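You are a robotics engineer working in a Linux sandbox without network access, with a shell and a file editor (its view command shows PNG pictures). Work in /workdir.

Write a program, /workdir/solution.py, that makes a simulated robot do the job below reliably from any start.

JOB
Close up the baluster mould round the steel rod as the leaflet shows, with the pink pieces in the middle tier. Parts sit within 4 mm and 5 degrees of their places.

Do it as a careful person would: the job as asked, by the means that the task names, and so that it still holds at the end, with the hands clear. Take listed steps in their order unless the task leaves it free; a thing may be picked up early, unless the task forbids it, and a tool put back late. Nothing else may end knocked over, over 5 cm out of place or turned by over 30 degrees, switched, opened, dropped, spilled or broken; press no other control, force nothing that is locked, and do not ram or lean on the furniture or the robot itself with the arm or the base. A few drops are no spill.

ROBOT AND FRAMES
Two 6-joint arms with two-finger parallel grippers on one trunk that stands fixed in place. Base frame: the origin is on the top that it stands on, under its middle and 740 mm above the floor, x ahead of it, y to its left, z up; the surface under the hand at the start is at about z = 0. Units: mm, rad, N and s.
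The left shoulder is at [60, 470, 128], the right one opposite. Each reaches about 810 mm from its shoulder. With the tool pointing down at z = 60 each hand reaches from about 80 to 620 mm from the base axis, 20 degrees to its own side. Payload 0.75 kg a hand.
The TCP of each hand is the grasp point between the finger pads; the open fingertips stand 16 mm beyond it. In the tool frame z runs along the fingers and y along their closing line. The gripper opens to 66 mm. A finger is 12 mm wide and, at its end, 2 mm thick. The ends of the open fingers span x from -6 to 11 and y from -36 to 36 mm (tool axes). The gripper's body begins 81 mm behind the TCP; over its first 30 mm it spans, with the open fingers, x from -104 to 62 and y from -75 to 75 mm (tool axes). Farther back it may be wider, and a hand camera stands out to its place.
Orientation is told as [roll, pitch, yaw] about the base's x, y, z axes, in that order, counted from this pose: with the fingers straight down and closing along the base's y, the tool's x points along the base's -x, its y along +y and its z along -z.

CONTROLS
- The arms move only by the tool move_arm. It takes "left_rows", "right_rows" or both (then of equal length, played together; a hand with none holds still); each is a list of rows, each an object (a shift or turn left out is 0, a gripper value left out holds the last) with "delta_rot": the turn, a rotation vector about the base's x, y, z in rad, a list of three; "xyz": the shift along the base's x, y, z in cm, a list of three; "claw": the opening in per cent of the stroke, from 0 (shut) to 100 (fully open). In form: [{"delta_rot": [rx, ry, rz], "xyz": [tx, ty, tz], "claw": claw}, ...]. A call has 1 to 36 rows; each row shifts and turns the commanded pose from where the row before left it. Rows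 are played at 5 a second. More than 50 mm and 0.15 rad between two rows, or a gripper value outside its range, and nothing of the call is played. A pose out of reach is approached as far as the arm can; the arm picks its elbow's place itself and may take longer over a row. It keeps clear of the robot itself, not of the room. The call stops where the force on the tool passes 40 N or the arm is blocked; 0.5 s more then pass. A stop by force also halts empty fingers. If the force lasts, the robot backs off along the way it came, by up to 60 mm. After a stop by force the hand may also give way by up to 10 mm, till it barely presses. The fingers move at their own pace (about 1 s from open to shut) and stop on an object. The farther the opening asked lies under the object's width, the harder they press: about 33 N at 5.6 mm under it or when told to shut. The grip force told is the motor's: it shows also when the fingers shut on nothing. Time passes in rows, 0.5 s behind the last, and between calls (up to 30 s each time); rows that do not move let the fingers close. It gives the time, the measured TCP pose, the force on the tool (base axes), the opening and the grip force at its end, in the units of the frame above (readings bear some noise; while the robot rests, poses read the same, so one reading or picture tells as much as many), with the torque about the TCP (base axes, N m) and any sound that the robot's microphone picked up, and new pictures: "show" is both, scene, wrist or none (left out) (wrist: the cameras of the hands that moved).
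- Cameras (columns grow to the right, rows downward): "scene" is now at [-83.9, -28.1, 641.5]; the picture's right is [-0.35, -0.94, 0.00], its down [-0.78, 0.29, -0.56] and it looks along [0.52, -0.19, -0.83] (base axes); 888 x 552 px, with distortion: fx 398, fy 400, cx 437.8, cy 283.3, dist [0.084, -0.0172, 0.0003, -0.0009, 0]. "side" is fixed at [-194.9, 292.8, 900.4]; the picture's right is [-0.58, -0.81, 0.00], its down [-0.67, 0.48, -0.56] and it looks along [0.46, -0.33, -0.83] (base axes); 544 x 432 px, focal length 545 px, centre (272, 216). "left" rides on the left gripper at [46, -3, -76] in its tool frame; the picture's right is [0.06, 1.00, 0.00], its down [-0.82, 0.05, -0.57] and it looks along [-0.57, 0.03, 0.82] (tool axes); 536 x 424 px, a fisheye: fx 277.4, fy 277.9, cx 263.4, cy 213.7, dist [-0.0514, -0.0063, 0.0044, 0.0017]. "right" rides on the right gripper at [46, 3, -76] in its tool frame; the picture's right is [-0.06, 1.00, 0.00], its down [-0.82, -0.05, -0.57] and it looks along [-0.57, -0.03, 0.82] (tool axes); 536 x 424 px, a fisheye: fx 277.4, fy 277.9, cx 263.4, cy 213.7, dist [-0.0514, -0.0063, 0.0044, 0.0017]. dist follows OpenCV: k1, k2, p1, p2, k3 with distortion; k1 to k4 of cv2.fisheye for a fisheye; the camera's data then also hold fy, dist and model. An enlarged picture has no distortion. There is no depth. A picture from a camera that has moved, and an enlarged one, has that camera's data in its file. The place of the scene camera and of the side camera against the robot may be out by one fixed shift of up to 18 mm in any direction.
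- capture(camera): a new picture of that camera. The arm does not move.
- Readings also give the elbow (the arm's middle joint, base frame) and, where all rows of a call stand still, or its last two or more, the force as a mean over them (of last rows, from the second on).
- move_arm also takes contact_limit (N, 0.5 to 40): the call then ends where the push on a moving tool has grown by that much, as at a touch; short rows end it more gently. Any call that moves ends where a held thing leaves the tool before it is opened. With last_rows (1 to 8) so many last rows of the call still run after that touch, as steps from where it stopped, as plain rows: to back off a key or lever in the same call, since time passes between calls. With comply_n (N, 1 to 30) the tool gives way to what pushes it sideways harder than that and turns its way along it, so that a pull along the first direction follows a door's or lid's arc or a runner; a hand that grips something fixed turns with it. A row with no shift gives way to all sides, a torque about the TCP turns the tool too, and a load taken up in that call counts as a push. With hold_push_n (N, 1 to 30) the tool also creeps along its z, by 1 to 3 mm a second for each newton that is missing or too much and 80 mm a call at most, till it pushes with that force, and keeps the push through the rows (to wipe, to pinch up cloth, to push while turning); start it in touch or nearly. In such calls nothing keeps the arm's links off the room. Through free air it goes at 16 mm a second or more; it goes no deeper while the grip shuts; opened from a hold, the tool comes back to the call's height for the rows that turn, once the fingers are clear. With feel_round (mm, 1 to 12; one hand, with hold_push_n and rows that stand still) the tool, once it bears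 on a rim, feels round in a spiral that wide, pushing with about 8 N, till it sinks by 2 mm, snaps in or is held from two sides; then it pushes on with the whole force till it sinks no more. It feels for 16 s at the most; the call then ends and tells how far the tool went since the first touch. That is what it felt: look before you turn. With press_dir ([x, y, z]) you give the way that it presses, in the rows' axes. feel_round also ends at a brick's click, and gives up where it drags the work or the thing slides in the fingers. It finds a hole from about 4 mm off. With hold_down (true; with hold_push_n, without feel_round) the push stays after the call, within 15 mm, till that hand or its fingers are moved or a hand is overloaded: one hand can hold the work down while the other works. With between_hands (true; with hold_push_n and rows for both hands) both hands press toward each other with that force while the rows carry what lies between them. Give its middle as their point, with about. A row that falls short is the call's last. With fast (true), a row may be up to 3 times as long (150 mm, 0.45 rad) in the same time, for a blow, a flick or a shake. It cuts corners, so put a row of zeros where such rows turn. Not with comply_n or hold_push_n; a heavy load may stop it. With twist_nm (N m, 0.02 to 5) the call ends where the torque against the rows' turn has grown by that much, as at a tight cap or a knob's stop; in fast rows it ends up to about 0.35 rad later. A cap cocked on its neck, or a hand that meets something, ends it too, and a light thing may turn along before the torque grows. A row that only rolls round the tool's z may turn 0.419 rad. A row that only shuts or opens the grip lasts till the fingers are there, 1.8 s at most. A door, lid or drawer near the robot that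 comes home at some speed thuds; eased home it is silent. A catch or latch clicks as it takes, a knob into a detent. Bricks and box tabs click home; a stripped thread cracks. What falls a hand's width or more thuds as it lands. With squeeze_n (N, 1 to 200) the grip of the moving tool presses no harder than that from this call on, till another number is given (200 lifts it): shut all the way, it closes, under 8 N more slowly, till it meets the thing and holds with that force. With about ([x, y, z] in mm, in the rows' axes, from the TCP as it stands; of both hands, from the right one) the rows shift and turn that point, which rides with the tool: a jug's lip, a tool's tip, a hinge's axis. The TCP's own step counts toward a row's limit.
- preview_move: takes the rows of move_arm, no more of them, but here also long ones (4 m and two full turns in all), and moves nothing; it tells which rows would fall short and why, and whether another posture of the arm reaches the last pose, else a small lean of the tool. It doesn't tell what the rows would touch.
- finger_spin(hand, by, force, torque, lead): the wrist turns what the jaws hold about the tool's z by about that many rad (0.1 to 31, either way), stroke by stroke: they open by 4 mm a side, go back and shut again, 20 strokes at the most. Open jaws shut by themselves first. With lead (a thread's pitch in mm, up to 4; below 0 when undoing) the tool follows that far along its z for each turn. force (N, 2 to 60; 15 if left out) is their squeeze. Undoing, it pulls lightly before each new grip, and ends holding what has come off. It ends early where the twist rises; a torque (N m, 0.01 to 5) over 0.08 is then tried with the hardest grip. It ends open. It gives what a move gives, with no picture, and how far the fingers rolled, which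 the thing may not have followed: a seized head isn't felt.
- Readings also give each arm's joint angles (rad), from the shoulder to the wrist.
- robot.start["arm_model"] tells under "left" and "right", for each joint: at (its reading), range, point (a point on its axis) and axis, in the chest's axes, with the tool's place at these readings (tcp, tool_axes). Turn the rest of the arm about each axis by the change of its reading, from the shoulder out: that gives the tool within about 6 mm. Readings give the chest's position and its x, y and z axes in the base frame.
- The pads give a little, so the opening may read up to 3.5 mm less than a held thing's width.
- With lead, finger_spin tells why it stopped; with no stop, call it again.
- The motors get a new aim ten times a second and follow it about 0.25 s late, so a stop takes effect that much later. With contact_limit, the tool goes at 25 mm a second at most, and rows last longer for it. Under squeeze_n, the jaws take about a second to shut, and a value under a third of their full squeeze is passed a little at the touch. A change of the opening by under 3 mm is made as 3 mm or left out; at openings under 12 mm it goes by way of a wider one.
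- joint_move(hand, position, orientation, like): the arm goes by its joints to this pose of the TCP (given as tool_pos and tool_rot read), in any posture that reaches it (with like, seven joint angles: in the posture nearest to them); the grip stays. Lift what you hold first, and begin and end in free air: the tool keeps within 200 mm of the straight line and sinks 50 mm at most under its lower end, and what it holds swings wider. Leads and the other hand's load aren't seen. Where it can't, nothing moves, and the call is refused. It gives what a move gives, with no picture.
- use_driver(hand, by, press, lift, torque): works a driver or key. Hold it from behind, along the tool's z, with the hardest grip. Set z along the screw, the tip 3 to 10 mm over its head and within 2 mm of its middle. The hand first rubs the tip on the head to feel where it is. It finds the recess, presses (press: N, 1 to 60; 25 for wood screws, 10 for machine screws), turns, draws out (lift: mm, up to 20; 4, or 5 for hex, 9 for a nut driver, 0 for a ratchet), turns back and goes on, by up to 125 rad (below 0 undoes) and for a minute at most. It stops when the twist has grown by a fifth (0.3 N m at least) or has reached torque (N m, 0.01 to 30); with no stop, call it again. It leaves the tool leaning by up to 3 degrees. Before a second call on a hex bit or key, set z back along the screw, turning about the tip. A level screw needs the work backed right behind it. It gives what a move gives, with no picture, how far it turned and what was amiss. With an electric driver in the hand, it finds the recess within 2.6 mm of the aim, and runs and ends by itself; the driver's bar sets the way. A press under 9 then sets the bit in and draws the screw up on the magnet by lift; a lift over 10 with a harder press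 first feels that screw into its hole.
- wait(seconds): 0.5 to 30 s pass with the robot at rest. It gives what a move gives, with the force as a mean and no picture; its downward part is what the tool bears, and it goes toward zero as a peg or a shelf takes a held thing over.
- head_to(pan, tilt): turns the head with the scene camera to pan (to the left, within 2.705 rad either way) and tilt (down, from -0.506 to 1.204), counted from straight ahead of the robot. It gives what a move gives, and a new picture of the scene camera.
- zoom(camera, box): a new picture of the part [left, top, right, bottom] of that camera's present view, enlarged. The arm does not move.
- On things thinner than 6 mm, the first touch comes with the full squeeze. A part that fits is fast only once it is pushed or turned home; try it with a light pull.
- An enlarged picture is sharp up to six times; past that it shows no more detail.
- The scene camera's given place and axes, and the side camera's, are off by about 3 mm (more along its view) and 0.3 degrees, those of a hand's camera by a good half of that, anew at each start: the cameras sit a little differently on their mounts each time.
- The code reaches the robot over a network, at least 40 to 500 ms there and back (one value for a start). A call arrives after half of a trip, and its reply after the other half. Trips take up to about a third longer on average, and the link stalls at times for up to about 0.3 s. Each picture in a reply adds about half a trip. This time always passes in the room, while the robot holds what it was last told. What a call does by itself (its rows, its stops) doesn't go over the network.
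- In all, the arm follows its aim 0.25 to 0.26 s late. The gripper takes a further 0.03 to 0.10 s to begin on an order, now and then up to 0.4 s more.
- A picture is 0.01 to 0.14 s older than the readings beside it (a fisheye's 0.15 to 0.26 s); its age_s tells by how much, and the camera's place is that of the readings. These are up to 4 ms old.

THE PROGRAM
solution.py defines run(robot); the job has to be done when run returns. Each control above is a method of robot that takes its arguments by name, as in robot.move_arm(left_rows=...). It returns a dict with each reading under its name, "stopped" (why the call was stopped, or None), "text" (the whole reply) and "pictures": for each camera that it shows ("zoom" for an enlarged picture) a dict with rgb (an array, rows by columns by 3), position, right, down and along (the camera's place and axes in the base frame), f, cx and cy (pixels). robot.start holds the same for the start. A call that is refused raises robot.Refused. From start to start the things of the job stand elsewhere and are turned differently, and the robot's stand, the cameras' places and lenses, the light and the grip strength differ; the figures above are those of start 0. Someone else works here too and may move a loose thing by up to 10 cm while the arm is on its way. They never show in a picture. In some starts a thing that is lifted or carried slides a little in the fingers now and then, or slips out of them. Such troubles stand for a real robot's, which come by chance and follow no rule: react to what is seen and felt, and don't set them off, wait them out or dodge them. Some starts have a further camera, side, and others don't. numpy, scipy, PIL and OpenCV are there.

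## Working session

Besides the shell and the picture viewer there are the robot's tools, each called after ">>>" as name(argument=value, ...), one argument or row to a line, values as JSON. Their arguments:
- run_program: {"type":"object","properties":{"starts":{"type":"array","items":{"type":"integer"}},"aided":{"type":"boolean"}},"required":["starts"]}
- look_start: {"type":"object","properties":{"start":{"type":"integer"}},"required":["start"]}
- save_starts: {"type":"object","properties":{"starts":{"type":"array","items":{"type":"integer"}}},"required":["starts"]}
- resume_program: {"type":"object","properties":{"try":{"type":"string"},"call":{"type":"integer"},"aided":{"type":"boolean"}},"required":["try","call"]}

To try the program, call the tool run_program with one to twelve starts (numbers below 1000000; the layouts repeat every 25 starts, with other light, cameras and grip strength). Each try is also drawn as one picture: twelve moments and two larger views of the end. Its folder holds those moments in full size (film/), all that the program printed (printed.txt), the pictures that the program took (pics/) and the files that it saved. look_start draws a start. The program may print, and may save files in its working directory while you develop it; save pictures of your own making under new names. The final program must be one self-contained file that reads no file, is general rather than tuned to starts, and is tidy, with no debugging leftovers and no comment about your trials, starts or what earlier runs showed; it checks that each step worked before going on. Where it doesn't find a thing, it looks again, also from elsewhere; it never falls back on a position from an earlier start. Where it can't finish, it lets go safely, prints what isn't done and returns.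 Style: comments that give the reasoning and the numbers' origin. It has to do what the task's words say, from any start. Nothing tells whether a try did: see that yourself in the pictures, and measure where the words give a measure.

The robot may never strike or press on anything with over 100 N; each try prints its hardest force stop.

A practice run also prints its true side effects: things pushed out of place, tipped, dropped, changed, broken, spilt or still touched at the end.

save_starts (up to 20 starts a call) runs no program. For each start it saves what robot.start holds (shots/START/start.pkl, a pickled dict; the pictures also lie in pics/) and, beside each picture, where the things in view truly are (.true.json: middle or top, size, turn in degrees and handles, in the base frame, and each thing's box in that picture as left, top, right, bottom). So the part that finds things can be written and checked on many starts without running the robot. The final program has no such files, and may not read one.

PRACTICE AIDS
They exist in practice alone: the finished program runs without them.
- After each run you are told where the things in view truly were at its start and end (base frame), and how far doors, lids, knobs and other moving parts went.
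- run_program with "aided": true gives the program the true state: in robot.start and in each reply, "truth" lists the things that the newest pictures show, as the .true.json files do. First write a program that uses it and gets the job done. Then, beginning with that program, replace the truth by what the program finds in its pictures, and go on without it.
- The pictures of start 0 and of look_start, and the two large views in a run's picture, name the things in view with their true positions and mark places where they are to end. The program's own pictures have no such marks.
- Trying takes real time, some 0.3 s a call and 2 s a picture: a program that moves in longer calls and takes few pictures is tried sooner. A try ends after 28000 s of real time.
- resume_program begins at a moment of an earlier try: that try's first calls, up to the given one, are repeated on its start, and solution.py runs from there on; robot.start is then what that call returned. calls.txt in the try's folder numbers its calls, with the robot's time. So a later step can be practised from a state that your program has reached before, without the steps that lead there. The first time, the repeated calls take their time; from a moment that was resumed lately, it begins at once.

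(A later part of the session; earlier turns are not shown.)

View /workdir/v/a.png

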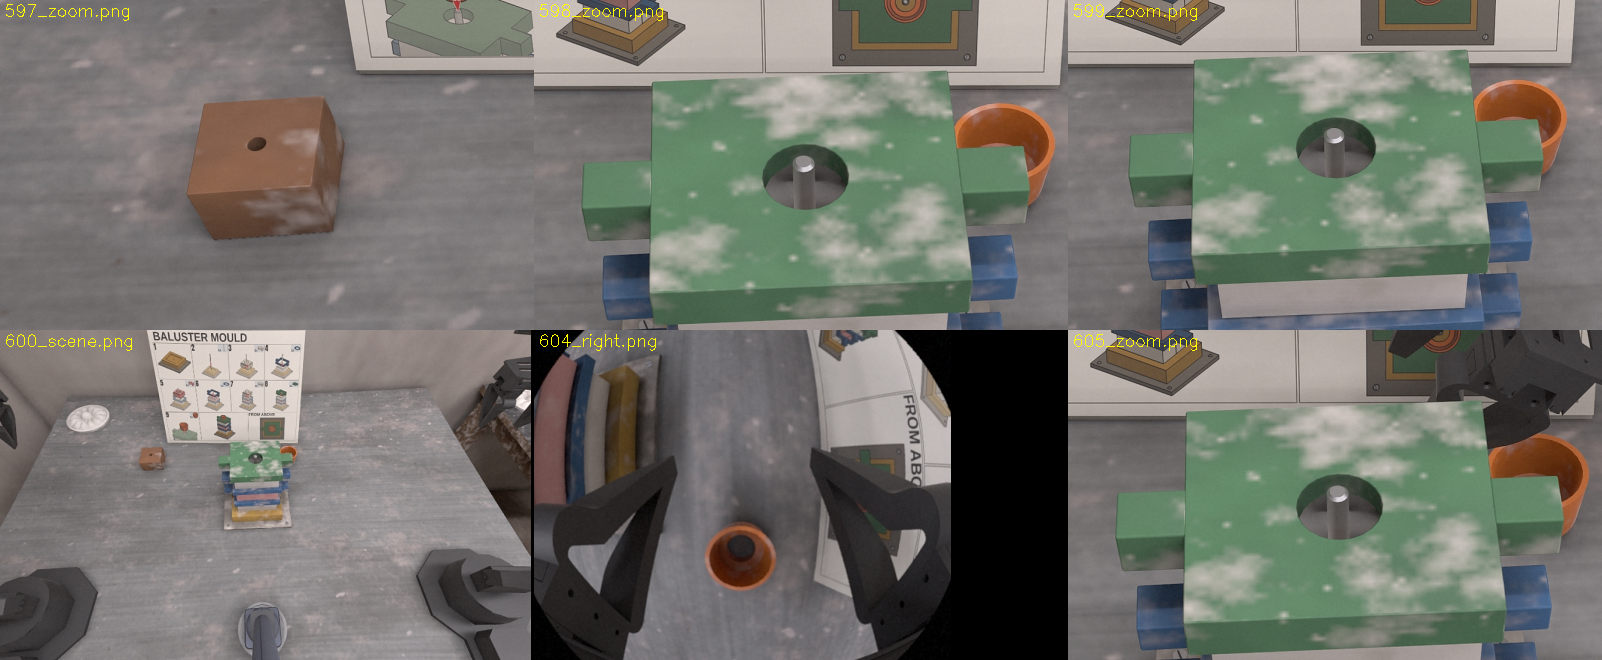

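View /workdir/runs/045_start233/film.png

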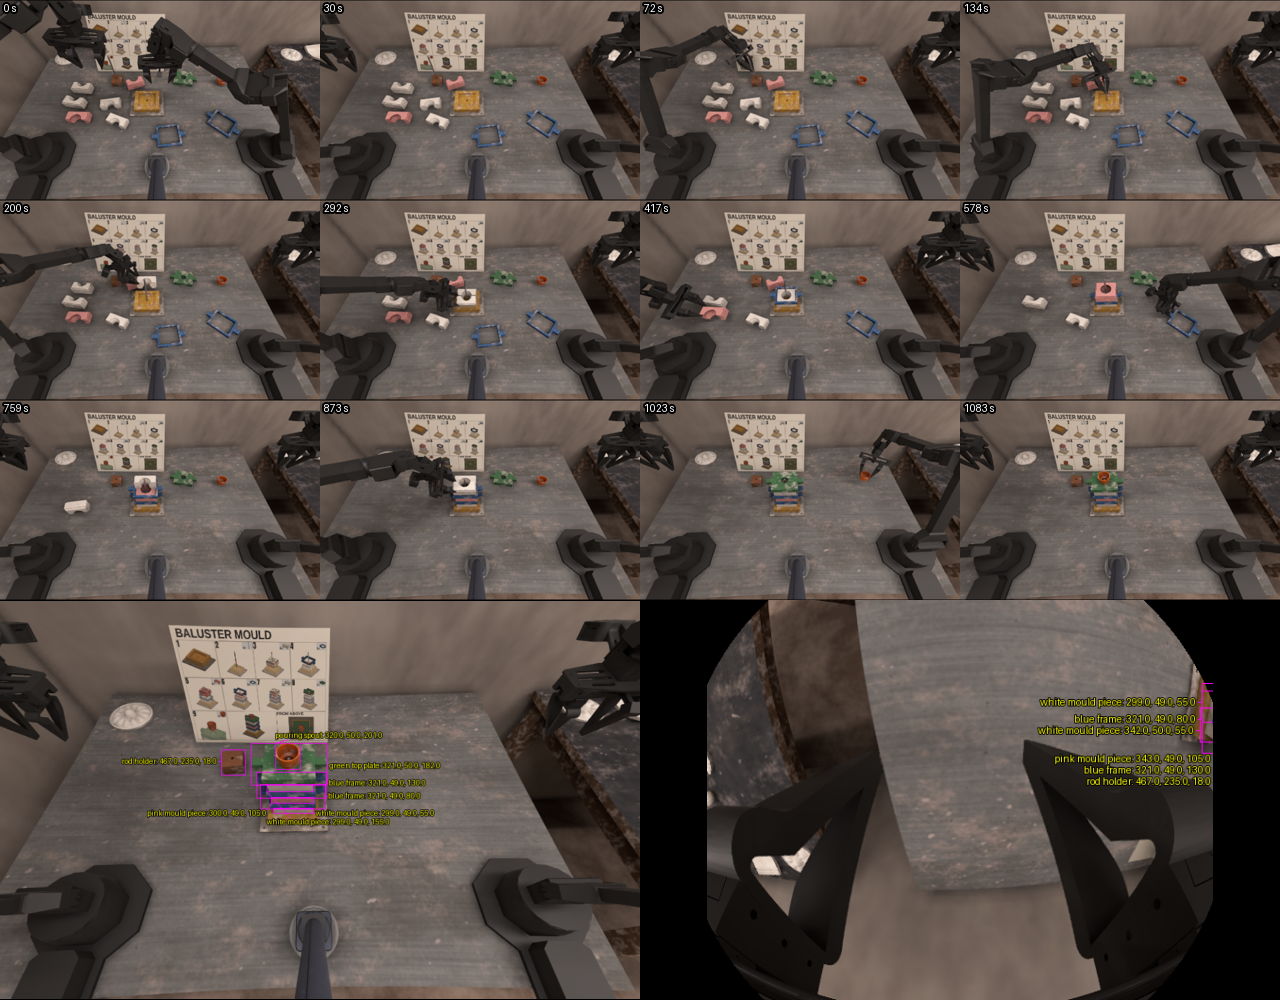

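```bash
cd /workdir && wc -l dev/*.py && cat dev/g_job.py
```

```text
    90 dev/a_base.py
   227 dev/b_shapes.py
   378 dev/c_vision.py
    62 dev/d_kin.py
   237 dev/e_arm.py
   280 dev/f_plan.py
   738 dev/g_job.py
    13 dev/geo.py
   148 dev/hooks.py
    15 dev/layouts.py
    27 dev/m1.py
    13 dev/m2.py
    35 dev/m3.py
    18 dev/m4.py
    20 dev/m5.py
    10 dev/m6.py
    20 dev/m7.py
    23 dev/m8.py
    71 dev/m9.py
    18 dev/p1.py
     3 dev/sig.py
    41 dev/t1.py
    27 dev/t2.py
    21 dev/t3.py
     9 dev/t4.py
    16 dev/t5.py
    14 dev/t6.py
    29 dev/t7.py
    33 dev/t8.py
    23 dev/tools.py
    41 dev/x1.py
    56 dev/x2.py
    36 dev/x3.py
    12 dev/x4.py
  2804 total
# ----------------------------------------------------------------------------- the job
# The leaflet's steps: the part, the height of its foot, its turn against the base, and how deep it goes into its fit.
Step = namedtuple("Step", "name shape height turn depth")
STEPS = [Step("rod", ROD, 10, 0, 20),
         Step("far half of tier 1", WHITE, 30, 0, 7), Step("near half of tier 1", WHITE, 30, np.pi, 7),
         Step("lower frame", FRAME, 72, 0, 8),
         Step("far half of tier 2", PINK, 80, 0, 7), Step("near half of tier 2", PINK, 80, np.pi, 7),
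         Step("upper frame", FRAME, 122, 0, 8),
         Step("far half of tier 3", WHITE, 130, 0, 7), Step("near half of tier 3", WHITE, 130, np.pi, 7),
         Step("top plate", PLATE, 172, 0, 8), Step("spout", SPOUT, 181.5, 0, 10)]
NAMES = {HOLDER: "rod holder", WHITE: "white half", PINK: "pink half", FRAME: "frame", PLATE: "top plate",
         SPOUT: "spout"}
# How a part can lie, upright first: roll and pitch, and the turn on the table after which it looks the same.
HALF_LIES = [(0, 0, 360), (90, 0, 180), (-90, 0, 180), (0, 90, 360)]
LIES = {WHITE: HALF_LIES, PINK: HALF_LIES, FRAME: [(0, 0, 180)], PLATE: [(0, 0, 180), (180, 0, 180)],
        SPOUT: [(0, 0, 1), (180, 0, 1), (0, 84, 360)], ROD: [(0, 90, 180)], BASE: [(0, 0, 180)], HOLDER: [(0, 0, 90)]}
ROUND = (ROD, SPOUT)
OVER_ROD = (FRAME, PLATE, SPOUT)
PARKED = np.array([0, -0.15, 1.57, 0, 1.72, 0])  # drawn in, fingers down, outside the scene camera's view of the parts
# A tier's second half goes in tipped back on the rear edge of its foot, which leaves room for a finger between it
# and its mate. At 12 degrees its shoulder just meets the rim. Let go, it rocks forward into its place.
TIPPED = nudged(STILL, np.array([0, -0.8, 0, -np.radians(12), 0, 0]), np.array([0, 38.4, 0]))


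def poise(step):
    return TIPPED if step.turn else STILL


def on_table(point, margin):
    return -margin < point[0] < 720 + margin and abs(point[1]) < 720 + margin


def stances(shape, upset):
    """The poses in which a part is sought: only upright ones, unless something may have fallen."""
    return [flat(0, 0, 0, np.radians(angle)) @ (resting(shape, roll, pitch) if roll or pitch else STILL)
            for roll, pitch, period in LIES[shape][:None if upset else 1]
            for angle in range(0, period, 3 if shape is ROD else 10)]


def rests(T, view, others):
    """Poses of a fallen rod that a view shows on the same line as T: flat, or propped up on another thing."""
    core, angles = lattice((-2.5, -2.5, 0), (2.5, 2.5, 190), 5), np.radians(np.arange(0, 50, 0.7))
    a, b = view.on_level(view.project(apply(T, np.outer((0, 190), UP))), 4)
    level = Rotation.align_vectors([b - a], [T[:3, 2]])[0].as_matrix() @ T[:3, :3]
    for turn in (STILL, end_over_end(ROD)):
        lying = pose((a + b) / 2 - level @ ROD.middle, level) @ turn
        axis = np.cross(lying[:3, 2], view.eye - lying[:3, 3])
        for start in (lying @ pose(UP * along) for along in range(-64, 65, 5)):
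            raised = [nudged(start, np.r_[0, 0, 0, angle * axis / norm(axis)], start[:3, 3]) for angle in angles]
            points = np.concatenate([apply(R, core) for R in raised])
            inside = np.any([shape.solid(apply(inv(place), points)) for shape, place in others], 0)
            free = list(~inside.reshape(len(raised), -1).any(1))
            yield from (R @ turn for R, here, below in zip(raised, free, [False] + free) if here and not below)


def leeway(part, shift, tilt, turn):
    """`spread` for a part: a round one shows no turn while it stands upright, so none is sought."""
    return spread(shift, (tilt, tilt, 0.01 if part.shape in ROUND and abs(part.T[2, 2]) > 0.9 else turn))


def slop(part):
    """How far a part may be from where it was measured or seated. Only the rod can lean in a seat."""
    return leeway(part, (1, 1, 0.3), 1.5 if part.shape is ROD else 0.3, 1)


def corners(shape):
    """The points at a part's foot that have to go into its fit."""
    if shape in ROUND:
        return np.zeros((1, 3))
    return lattice((-46, 0 if shape in (WHITE, PINK) else -40, 0), (46, 40, 0), 999)


def misfit(shape, T, seat):
    """How far a part's corners are from their places: the most sideways, the lowest and the highest above them."""
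    off = apply(T, corners(shape)) - apply(seat, corners(shape))
    return radius_of(off).max(), off[:, 2].min(), off[:, 2].max()


def share_of_limits(part, seat):
    """How much of the job's 4 mm and 5 degrees a part in its seat uses up; 1 is all."""
    turn = np.degrees(wrap(yaw_of(part.T) - yaw_of(seat), np.pi)) * (part.shape not in ROUND)
    return max(radius_of(part.middle - apply(seat, part.shape.middle)) / 4, abs(turn) / 5)


def needed(shape, support):
    """The support that bears a part out. Grey on grey, the rod may show only one of its two sides."""
    return 0.4 if shape is ROD else support


def doubt(held, before):
    """What a slide in the hand costs a fit: the rim of the rod's hole looks like its foot, one side like the other."""
    slide = apply(held @ inv(before), 10 * UP) - 10 * UP
    return 0.002 * norm(slide) + 0.04 * max(abs(slide[1]) - 2.5, 0)


def merit_of(fits):
    weights = np.sqrt([fit.count for fit in fits])
    return weights @ [fit.support for fit in fits] / max(1 + weights.sum(), 12)


class Job:
    def __init__(self, robot):
        self.head = Head(robot)
        self.arms = [Arm(robot, "left"), Arm(robot, "right")]
        self.others, self.loose, self.stack = [], [], []
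        self.plan = None
        self.mishaps = (Setback, robot.Refused)

    @property
    def things(self):
        return self.others + self.loose + self.stack

    @property
    def steps_left(self):
        return STEPS[max(len(self.stack) - 1, 0):]

    def besides(self, part):
        return [thing for thing in self.things if thing is not part]

    def seat(self, step):
        return self.stack[0].T @ flat(0, 0, step.height, step.turn)

    # ------------------------------------------------------------------------- finding
    def find(self, view, shape, count, upset=False, sigma=spread((6, 6, 0.6), (0.3, 0.3, 6)), within=on_table):
        """Up to `count` parts of a kind that aren't known yet, each borne out by an enlarged picture."""
        def apart(T, poses):
            return all(norm(apply(T, shape.middle) - apply(other, shape.middle)) > 45 for other in poses)

        # A fallen part looks much alike from several sides, so more guesses are tried, and a better fit is asked.
        tries, angle, enough = (count + 29, 0.3, 0.8) if upset else (count + 7, 0.6, 0.7)
        known, hidden = [thing.T for thing in self.things if thing.shape is shape], bodies(self.things)
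        sure, fits, tried = [], [], []
        for _, T in sightings(view, shape, stances(shape, upset), within, [(shape, T) for T in known]):
            if not apart(T, known + sure + [old for old in tried if norm(between(T, old)[3:]) < angle]):
                continue
            tried.append(T)
            close = self.head.close((shape, T))
            fit = search(close, shape, T, sigma, hidden)[0]
            if upset and 0.3 < fit.support < enough:  # it may lean on another thing
                askew = search(close, shape, fit.T, spread(4, 5), hidden)[0]
                fit = askew if askew.good(max(fit.support + 0.1, 0.75)) else fit
            fits.append(fit)
            sure += [fit.T] * int(fit.good(enough))
            if len(sure) == count or len(tried) == tries:
                break
        found = []
        for fit in sorted(fits, key=lambda fit: -fit.support):
            if fit.good(needed(shape, 0.62)) and apart(fit.T, known + found):
                found.append(fit.T)
        return found[:count]

    def outlooks(self):
        """Wide pictures: the usual one, then with the head turned to either side and toward the robot's own foot."""
        pan, tilt = self.head.home
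        for angles in ((pan, tilt), (pan + 0.5, tilt), (pan - 0.5, tilt), (pan, 1.2)):
            yield self.head.wide(angles)

    def survey(self):
        """Find the base, which is screwed down level and so tells the scene camera's error, then all the rest."""
        for arm in self.arms:  # up first: the hands start only a little above the rod
            arm.sweep([arm.q + [0, -0.2, 0.08, 0, 0.1, 0], np.r_[arm.q[0], PARKED[1:]], PARKED])
        for view in self.outlooks():
            found = self.find(view, BASE, 1, sigma=spread(10, (1, 1, 6)))
            if found:
                break
        else:
            raise Setback("the base isn't found")
        T = found[0]
        self.head.settle(flat(T[0, 3], T[1, 3], 0, yaw_of(T)) @ inv(T))
        self.stack.append(Part("base", BASE, flat(T[0, 3], T[1, 3], 0, wrap(yaw_of(T), np.pi) % -np.pi)))
        leans = [flat(0, 0, 0, np.radians(angle)) @ pose(rotation=rot([-0.47, 0, 0])) for angle in range(-120, -59, 5)]
        self.others += [Part("leaflet", LEAFLET, T) for _, T in sightings(self.head.last, LEAFLET, leans, on_table)[:1]]
        self.take_stock(False)

    def missing(self, shape):
        needed = 1 if shape is HOLDER else sum(step.shape is shape for step in self.steps_left)
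        return max(needed - sum(thing.shape is shape for thing in self.others + self.loose), 0)

    def close_up(self, part):
        """An enlarged picture of a part, and what may hide it there."""
        self.head.face(part)
        hidden = bodies(self.besides(part)) + [body for arm in self.arms for body in arm.bodies()]
        return self.head.close((part.shape, part.T)), hidden

    def is_held(self, part):
        return any(part is arm.load for arm in self.arms)

    def still_there(self, part):
        """Whether an enlarged picture bears out a part's pose, or shows too little of it to tell."""
        if self.is_held(part):
            return True
        view, hidden = self.close_up(part)
        fit = polish(view, part.shape, part.T, slop(part), hidden)
        return fit.good(needed(part.shape, 0.55)) or fit.count < 60

    def trace(self, part):
        """A part let go or lost above the table may be home, or askew in its seat. If not, it is sought anew."""
        step = self.steps_left[0]
        if part.shape is step.shape:
            part.T = self.seat(step)
            view, hidden = self.close_up(part)
            home = polish(view, part.shape, part.T, slop(part), hidden)
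            askew = search(view, part.shape, part.T, leeway(part, 4, 4, 4), hidden)[0]
            if home.good(max(askew.support - 0.04, 0.62)):
                part.T = home.T
                return self.seated(part)
            if askew.good(0.7):
                part.T = askew.T
                return
        self.loose.remove(part)

    def seated(self, part):
        self.loose.remove(part)
        self.stack.append(part)

    def fallen_rod(self, view):
        """The rod on the table, if this wide picture shows it."""
        def in_the_open(point, margin):  # the foot of the base, of the leaflet or of the wall would pass for a rod
            return on_table(point, margin) and point[0] < back + margin and room.gaps(point[None])[0] > 10 - margin

        room, hidden, found = Room(self.things), bodies(self.things), []
        back = 50 + min([thing.T[0, 3] for thing in self.others if thing.shape is LEAFLET], default=620)
        for T in self.find(view, ROD, 6, True, within=in_the_open):
            # A rod fits much better where it is than a length further on, whereas a streak in the table runs on.
            close = self.head.close((ROD, T @ pose(UP * -100)), (ROD, T @ pose(UP * 100)))
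            beyond = max(polish(close, ROD, T @ pose(UP * z), spread(1, 0.7), hidden).support for z in (-195, 195))
            close = self.head.close((ROD, T @ pose(UP * -40)), (ROD, T @ pose(UP * 40)))
            fits = [polish(close, ROD, R, spread(1.5, 0.7), hidden) for R in rests(T, close, hidden)]
            found += [(fit.support * min(fit.count / 200, 1) ** 0.3 - beyond, fit.T) for fit in fits]
        worth, T = max(found, key=first, default=(0, None))
        return [Part("rod", ROD, T)] if worth > 0.3 else []

    def find_rod(self, upset):
        """The rod stands in its holder, 6 mm up, unless that is seen empty and the rod is found on the table."""
        rods = [Part("rod", ROD, thing.T @ pose((0, 0, 6))) for thing in self.others if thing.shape is HOLDER]
        if upset and not any(map(self.still_there, rods)):
            return next(filter(None, map(self.fallen_rod, self.outlooks())), rods)
        return rods

    def take_stock(self, upset):
        """With the arms parked: keep the things that are still in their places, and look for the rest."""
        astray = [part for part in self.loose if part.bottom > 9 and not self.is_held(part)]
        self.others = [thing for thing in self.others if thing.shape is LEAFLET or self.still_there(thing)]
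        self.loose = [part for part in self.loose if part in astray or self.still_there(part)]
        while len(self.stack) > 1 and not self.still_there(self.stack[-1]):
            astray.insert(0, self.stack.pop())
            self.loose.append(astray[0])
        for part in astray:
            self.trace(part)
        top, step = self.stack[-1], STEPS[len(self.stack) - 2]
        if top in astray and top.shape not in (WHITE, PINK) and share_of_limits(top, self.seat(step)) > 0.8:
            self.loose.append(self.stack.pop())  # it has dropped into its seat untrued, and is fitted anew
        for view in self.outlooks():
            for shape, name in NAMES.items():
                if self.missing(shape):
                    found = [Part(name, shape, T) for T in self.find(view, shape, self.missing(shape), upset)]
                    (self.others if shape is HOLDER else self.loose).extend(found)
            if not any(map(self.missing, NAMES)):
                break
        if self.missing(ROD):
            self.loose += self.find_rod(upset)

    # ------------------------------------------------------------------------- measuring
    def settle(self, arm, wrist, scene, free, marks, of_part=STILL, of_hand=STILL):
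        """Fit some parts and the hand to both cameras at once, after a first move of the first part and the hand.

        `free` maps each part to its leeway. The scene camera sees these parts in the room; the hand's camera sees
< truncated lines 304-475 >
...ning).finger_points())
            if not arm.load and Room(self.things).gaps(fingers).min() < 15:
                with suppress(Setback):  # out of reach that way, the hand leaves upward
                    arm.draw_back()
            self.park(arm)
        self.take_stock(upset)

    # ------------------------------------------------------------------------- deciding
    def fittings(self, parts, step, things):
        return plans(self.arms, parts, HANDLING[step.shape], self.seat(step) @ poise(step), step, things,
                     self.head.last.eye, self.stack[-1:] if step.turn else ())

    def free_spots(self, part):
        """Places within the arms' easy reach that have room for a part; those on its way to the base first."""
        spots = np.array([(x, y, 0) for x in range(170, 500, 80) for y in range(-360, 361, 80)], float)
        spare = Room(self.besides(part)).gaps(spots + 10 * UP) - part.shape.reach
        detour = radius_of(spots - part.middle) + radius_of(spots - self.stack[0].middle)
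        return [spots[k] for k in np.argsort(detour - 4 * spare.clip(None, 60)) if spare[k] > 15]

    def moves(self, part, way, place):
        return plans(self.arms, [part], way, place @ way.rest, None, self.things, self.head.last.eye, [part])

    def shiftings(self, part, way, spot, step):
        """Plans to set a part down on a spot, such that it can be taken from there to its seat."""
        found = []
        for place in (pose(spot) @ heading for heading in turns(8)):
            moves = self.moves(part, way, place)
            landed = Part(part.name, part.shape, place @ (way.rest if way.lands is None else way.lands))
            onward = [plan.cost for plan in self.fittings([landed], step, self.besides(part))] if moves else []
            found += [plan._replace(cost=plan.cost + min(onward)) for plan in moves if onward]
        return found

    def options(self, step):
        """Lists of plans: straight to the seat, or by way of a free spot if a part lies awkwardly or has fallen."""
        parts = [part for part in self.loose if part.shape is step.shape]
        if not parts:
            raise Setback(f"the {step.name} isn't found")
        place = apply(self.seat(step), step.shape.middle)
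        parts = [part for part in parts if norm(part.middle - place) < 45] or parts  # one that hangs in the seat first
        yield self.fittings(parts, step, self.things)
        for part in parts:
            spots = self.free_spots(part)[:5]
            for spot in spots:
                for ways in (HANDLING, TURNING):
                    if step.shape in ways:
                        yield self.shiftings(part, ways[step.shape], spot, step)
            if step.shape in TURNING and all(radius_of(spot - part.middle) > 30 for spot in spots):
                # Too hemmed in to be turned: it is first lifted out as it lies.
                way = TURNING[step.shape]._replace(rest=shifted(part.T, -part.middle * [1, 1, 0]))
                for spot in spots:
                    yield [plan for heading in turns(8) for plan in self.moves(part, way, pose(spot) @ heading)]
        for part in parts:
            yield from self.clearings(part)

    def clearings(self, part):
        """Lists of plans that move a neighbour out of the way, nearest first. A finger needs up to 35 mm of room."""
        def gap(other):
            return Room([part]).gaps(apply(other.T, other.shape.points)).min()

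        for other in sorted((other for other in self.loose if other is not part and gap(other) < 35), key=gap):
            later = next(step for step in self.steps_left + STEPS if step.shape is other.shape)
            spots = [spot for spot in self.free_spots(other) if radius_of(spot - part.middle) > 170]
            for spot in spots[:3]:
                yield self.shiftings(other, HANDLING[other.shape], spot, later)

    def rehearse(self, plan):
        """How many of a plan's two legs, to the part and on into its seat, are clear and within the arm's reach."""
        arm, way, legs = plan.arm, plan.way, 0
        taken, put = plan.start @ plan.grasp, plan.seat @ plan.turn @ plan.grasp
        poses = (taken @ pose((0, 0, -STANDOFF)), taken @ pose((0, 0, 6)), shifted(taken, UP * way.lift),
                 arriving(put, plan.seat, plan.entry), shifted(put, -6 * UP))
        standoff, grasp, lifted, entry, seated = map(arm.joints, poses)
        with suppress(Setback):
            there = route(arm, arm.q, standoff, Room(self.things), hand_points(way.gap)) + [grasp, lifted]
            legs = int(arm.can_follow(there))
            if legs:
                loaded = hand_points(way.width[1], plan.part.shape, inv(plan.grasp))
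                onward = route(arm, lifted, entry, Room(self.besides(plan.part)), loaded)
                legs += arm.can_follow(there + onward + [seated])
        return legs

    def choose(self, step, failed):
        """The cheapest plan that can be done. One that is like a failed one costs more."""
        def cost(plan):
            return plan.cost + 0.6 * sum(old.arm is plan.arm and norm(between(old.grasp, plan.grasp)[3:]) < 0.5
                                         for old in failed)

        def hopeful(plan):
            return not any(arm is plan.arm and np.allclose(hand, plan.start @ plan.grasp) for arm, hand in barred)

        barred = []  # many plans share a grasp; one that can't be reached mustn't crowd out the rest
        for options in self.options(step):
            for plan in islice(filter(hopeful, sorted(options, key=cost)), 20):
                legs = self.rehearse(plan)
                if legs == 2:
                    return plan
                if legs == 0:
                    barred.append((plan.arm, plan.start @ plan.grasp))
        raise Setback(f"no arm can take the {step.name}")

    def attempt(self, failed):
        """The next step of the leaflet. After two setbacks with one grip the part is taken anew."""
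        step, plan = self.steps_left[0], self.plan
        patience = 5 if step.shape is ROD else 2  # the rod is hard to put down
        if plan and plan.arm.load and (sum(old is plan for old in failed) >= patience or plan.step not in (step, None)):
            self.put_away(plan)
            self.regroup(True)
        if not (plan and plan.arm.load):
            plan = self.plan = self.choose(step, [old for old in failed if old])
            for arm in self.arms:
                if arm is not plan.arm:
                    self.park(arm)
            self.pick(plan)
        if plan.step:
            Fitting(self, plan).carry_out()
        else:
            self.set_down(plan.arm, plan.seat @ plan.turn)
            self.regroup(True)
        self.plan = None

    def build(self):
        """Step by step, with a fresh look at everything after a setback, when a part has been moved, and at the end."""
        failed = []
        for _ in range(4 * len(STEPS)):
            try:
                if failed or not self.steps_left or not all(map(self.still_there, self.loose)):
                    self.regroup(bool(failed))
                if not self.steps_left:
                    return
                self.attempt(failed)
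                failed = []
            except self.mishaps as why:
                print("setback:", why)
                failed.append(self.plan)
                if len(failed) == 8:
                    return

    def wind_up(self):
        """Leave nothing in the fingers, and the hands clear."""
        for arm in self.arms:
            if arm.load:
                with suppress(*self.mishaps):
                    self.put_away(self.plan)
            with suppress(*self.mishaps):
                if arm.load:
                    arm.sink()
                    arm.let_go()
                    arm.draw_back()
                self.park(arm)


class Fitting:
    """Bringing a held part into its seat on the stack."""

    def __init__(self, job, plan):
        step = self.step = plan.step
        self.job, self.plan = job, plan
        self.arm, self.part, self.shape = plan.arm, plan.part, step.shape
        self.turn = poise(step) @ plan.turn
        built = list(zip(job.stack[2:], STEPS[1:]))
        level = max([done.height for _, done in built if done.height < step.height], default=0)
        self.under = [part for part, done in built if done.height == level]
        self.near = self.under + [part for part, done in built if done.height == step.height]
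        self.marks = [part for part in job.stack[::-1] if part.shape in (BASE, FRAME) and part not in self.near]

    def seat(self):
        """The seat on the parts below as they really lie: every fit has 1 mm of play each way."""
        base = self.job.stack[0].T
        below = [part.T for part in self.under] or [base]
        x, y, _ = np.mean([T[:3, 3] for T in below], 0)
        yaw = yaw_of(base) + np.mean([wrap(yaw_of(T) - yaw_of(base), np.pi) for T in below]) * (self.shape not in ROUND)
        return flat(x, y, self.step.height, yaw + self.step.turn)

    def hand(self, seat, shift):
        """The hand's pose that has the part at this shift from a seat."""
        return seat @ pose(shift) @ self.turn @ inv(self.arm.held)

    def foot(self):
        return apply(self.arm.held, corners(self.shape).mean(0))

    def misfit(self):
        return misfit(self.shape, self.arm.true @ self.arm.held, self.seat() @ self.turn)

    def look(self, rough=False):
        self.job.sight_held(self.arm, rough, self.near, self.marks)

    def hover(self):
        """Get the part just above its rim, near enough for the chamfers and the sway to catch it."""
        above = (0, 2 * (self.shape in (WHITE, PINK)), self.step.depth + 6)  # a half stays shy of its mate
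        for _ in range(4):
            self.arm.move(self.hand(self.seat(), above), 1.8, pace=12, point=self.foot())
            self.look()
            if self.arm.miss(self.hand(self.seat(), above), self.foot())[0] < 3:
                break

    def lower(self, sway):
        """Work the part down. The chamfers are too rough to steer it, but act as a ratchet while it circles.

        Each round aims only 4.5 mm below where the part is, which presses with some 3 N: more would twist it in
        the fingers and make the soft arm skid.
        """
        arm, depth, bias, stalls = self.arm, self.step.depth, np.zeros(3), 0
        while stalls < 2:
            _, low, high = self.misfit()
            height = (low + high) / 2
            inside = height < depth - 3.5
            seat = blend(self.seat(), self.job.seat(self.step), 0.5 * inside)
            level = -2.5 if inside else min(height - 4.5, depth - 2)
            arm.wriggle(self.hand(seat, bias + UP * level), sway * (0.6 if inside else 1), self.foot())
            there = apply(inv(seat) @ arm.true, self.foot()) - apply(self.turn, corners(self.shape).mean(0))
            if inside:
                return
            bias = np.clip(bias - 0.5 * there * [1, 1, 0], -2, 2)
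            stalls += there[2] > height - 1

    def is_in(self):
        """All corners are well past the chamfers, so that the part would slide home by itself."""
        tilt = tilt_of(inv(self.seat() @ self.turn) @ self.part.T)
        return self.misfit()[2] < max(3.5, self.step.depth - 10) and tilt < 3.5

    def true_up(self):
        """Draw the seated part square over the base: the play of the fits adds up, tier by tier, past the limits."""
        for _ in range(3):
            if share_of_limits(self.part, self.job.seat(self.step)) > 0.3:  # the cameras tell it to about 1 mm
                self.arm.move(self.hand(self.job.seat(self.step), UP * max(self.misfit()[1], 1)), 0.8, tries=1)
                self.look()

    def look_after(self):
        """Measure the part once it is let go. The rod may lean by 2 degrees against any side of its hole."""
        seat = self.part.T = self.seat() @ self.plan.turn
        play, leans = leeway(self.part, 1.3, 2, 1.2), [0]
        if self.shape is ROD:
            play, leans = leeway(self.part, (0.5, 0.5, 0.2), 0.4, 0), np.radians([0, -2, 2])
        guesses = [nudged(STILL, np.array([0, 0, 0, a, b, 0]), seat[:3, 3]) for a in leans for b in leans]
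        self.job.sight_loose(self.arm, self.part, False, play, (self.near + self.marks)[:3], guesses)

    def stand_rod(self):
        """Set the rod up till it stays upright: leaning into a corner of its hole, its middle would be over 4 mm off.

        On its 5.4 mm foot it tips at 1.6 degrees, so the least jolt from the fingers can topple it.
        """
        for _ in range(10):
            if not self.arm.load:
                self.arm.move(self.part.T @ self.plan.grasp, 1.5, pace=10)
                self.arm.take(self.plan)
                self.look()
            self.true_up()
            self.arm.let_go(20, softly=True)
            self.look_after()
            if tilt_of(self.part.T) < 0.8:  # twice what the cameras are off by
                return

    def is_home(self):
        self.look_after()
        sideways, _, high = misfit(self.shape, self.part.T, self.seat() @ self.plan.turn)
        return sideways < 5 and high < 2.5 and tilt_of(self.part.T) < 3.5  # outside its fit it would lie 6 mm too high

    def carry_out(self):
        """Arrive, then lower the part with a sway that grows from 2 to 4 mm, from a fresh hover every second try."""
        job, arm, part = self.job, self.arm, self.part
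        job.head.face(job.stack[0])
        job.travel(arm, arm.joints(self.hand(self.seat(), self.plan.entry)))
        self.look(rough=True)
        if arm.miss(self.hand(self.seat(), self.plan.entry), self.foot())[0] > (4 if part.shape in OVER_ROD else 12):
            arm.move(self.hand(self.seat(), self.plan.entry), 3, point=self.foot(), tries=2)
        for attempt in range(8):
            if attempt % 2 == 0:
                self.hover()
            self.lower((1.5 if part.shape is ROD else 2) * (1 + 0.15 * attempt))
            self.look()
            if self.is_in():
                break
        else:
            self.hover()
            arm.move(self.hand(self.seat(), self.plan.entry), 8, pace=10, tries=1)
            raise Setback("it doesn't go into its seat")
        if part.shape is ROD:
            self.stand_rod()
        else:
            if part.shape in OVER_ROD:
                self.true_up()
            arm.let_go(5 if self.step.turn else 9)  # a finger stands between a near half and its mate
        arm.draw_back()
        if not self.is_home():
            raise Setback("it doesn't lie in its seat")
        job.seated(part)


def run(robot):
    job = Job(robot)
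    try:
        job.survey()
        job.build()
    except job.mishaps as why:
        print("stopped:", why)
    job.wind_up()
    if job.steps_left:
        print("not done:", ", ".join(step.name for step in job.steps_left))
    else:
        print("the mould is closed")
```

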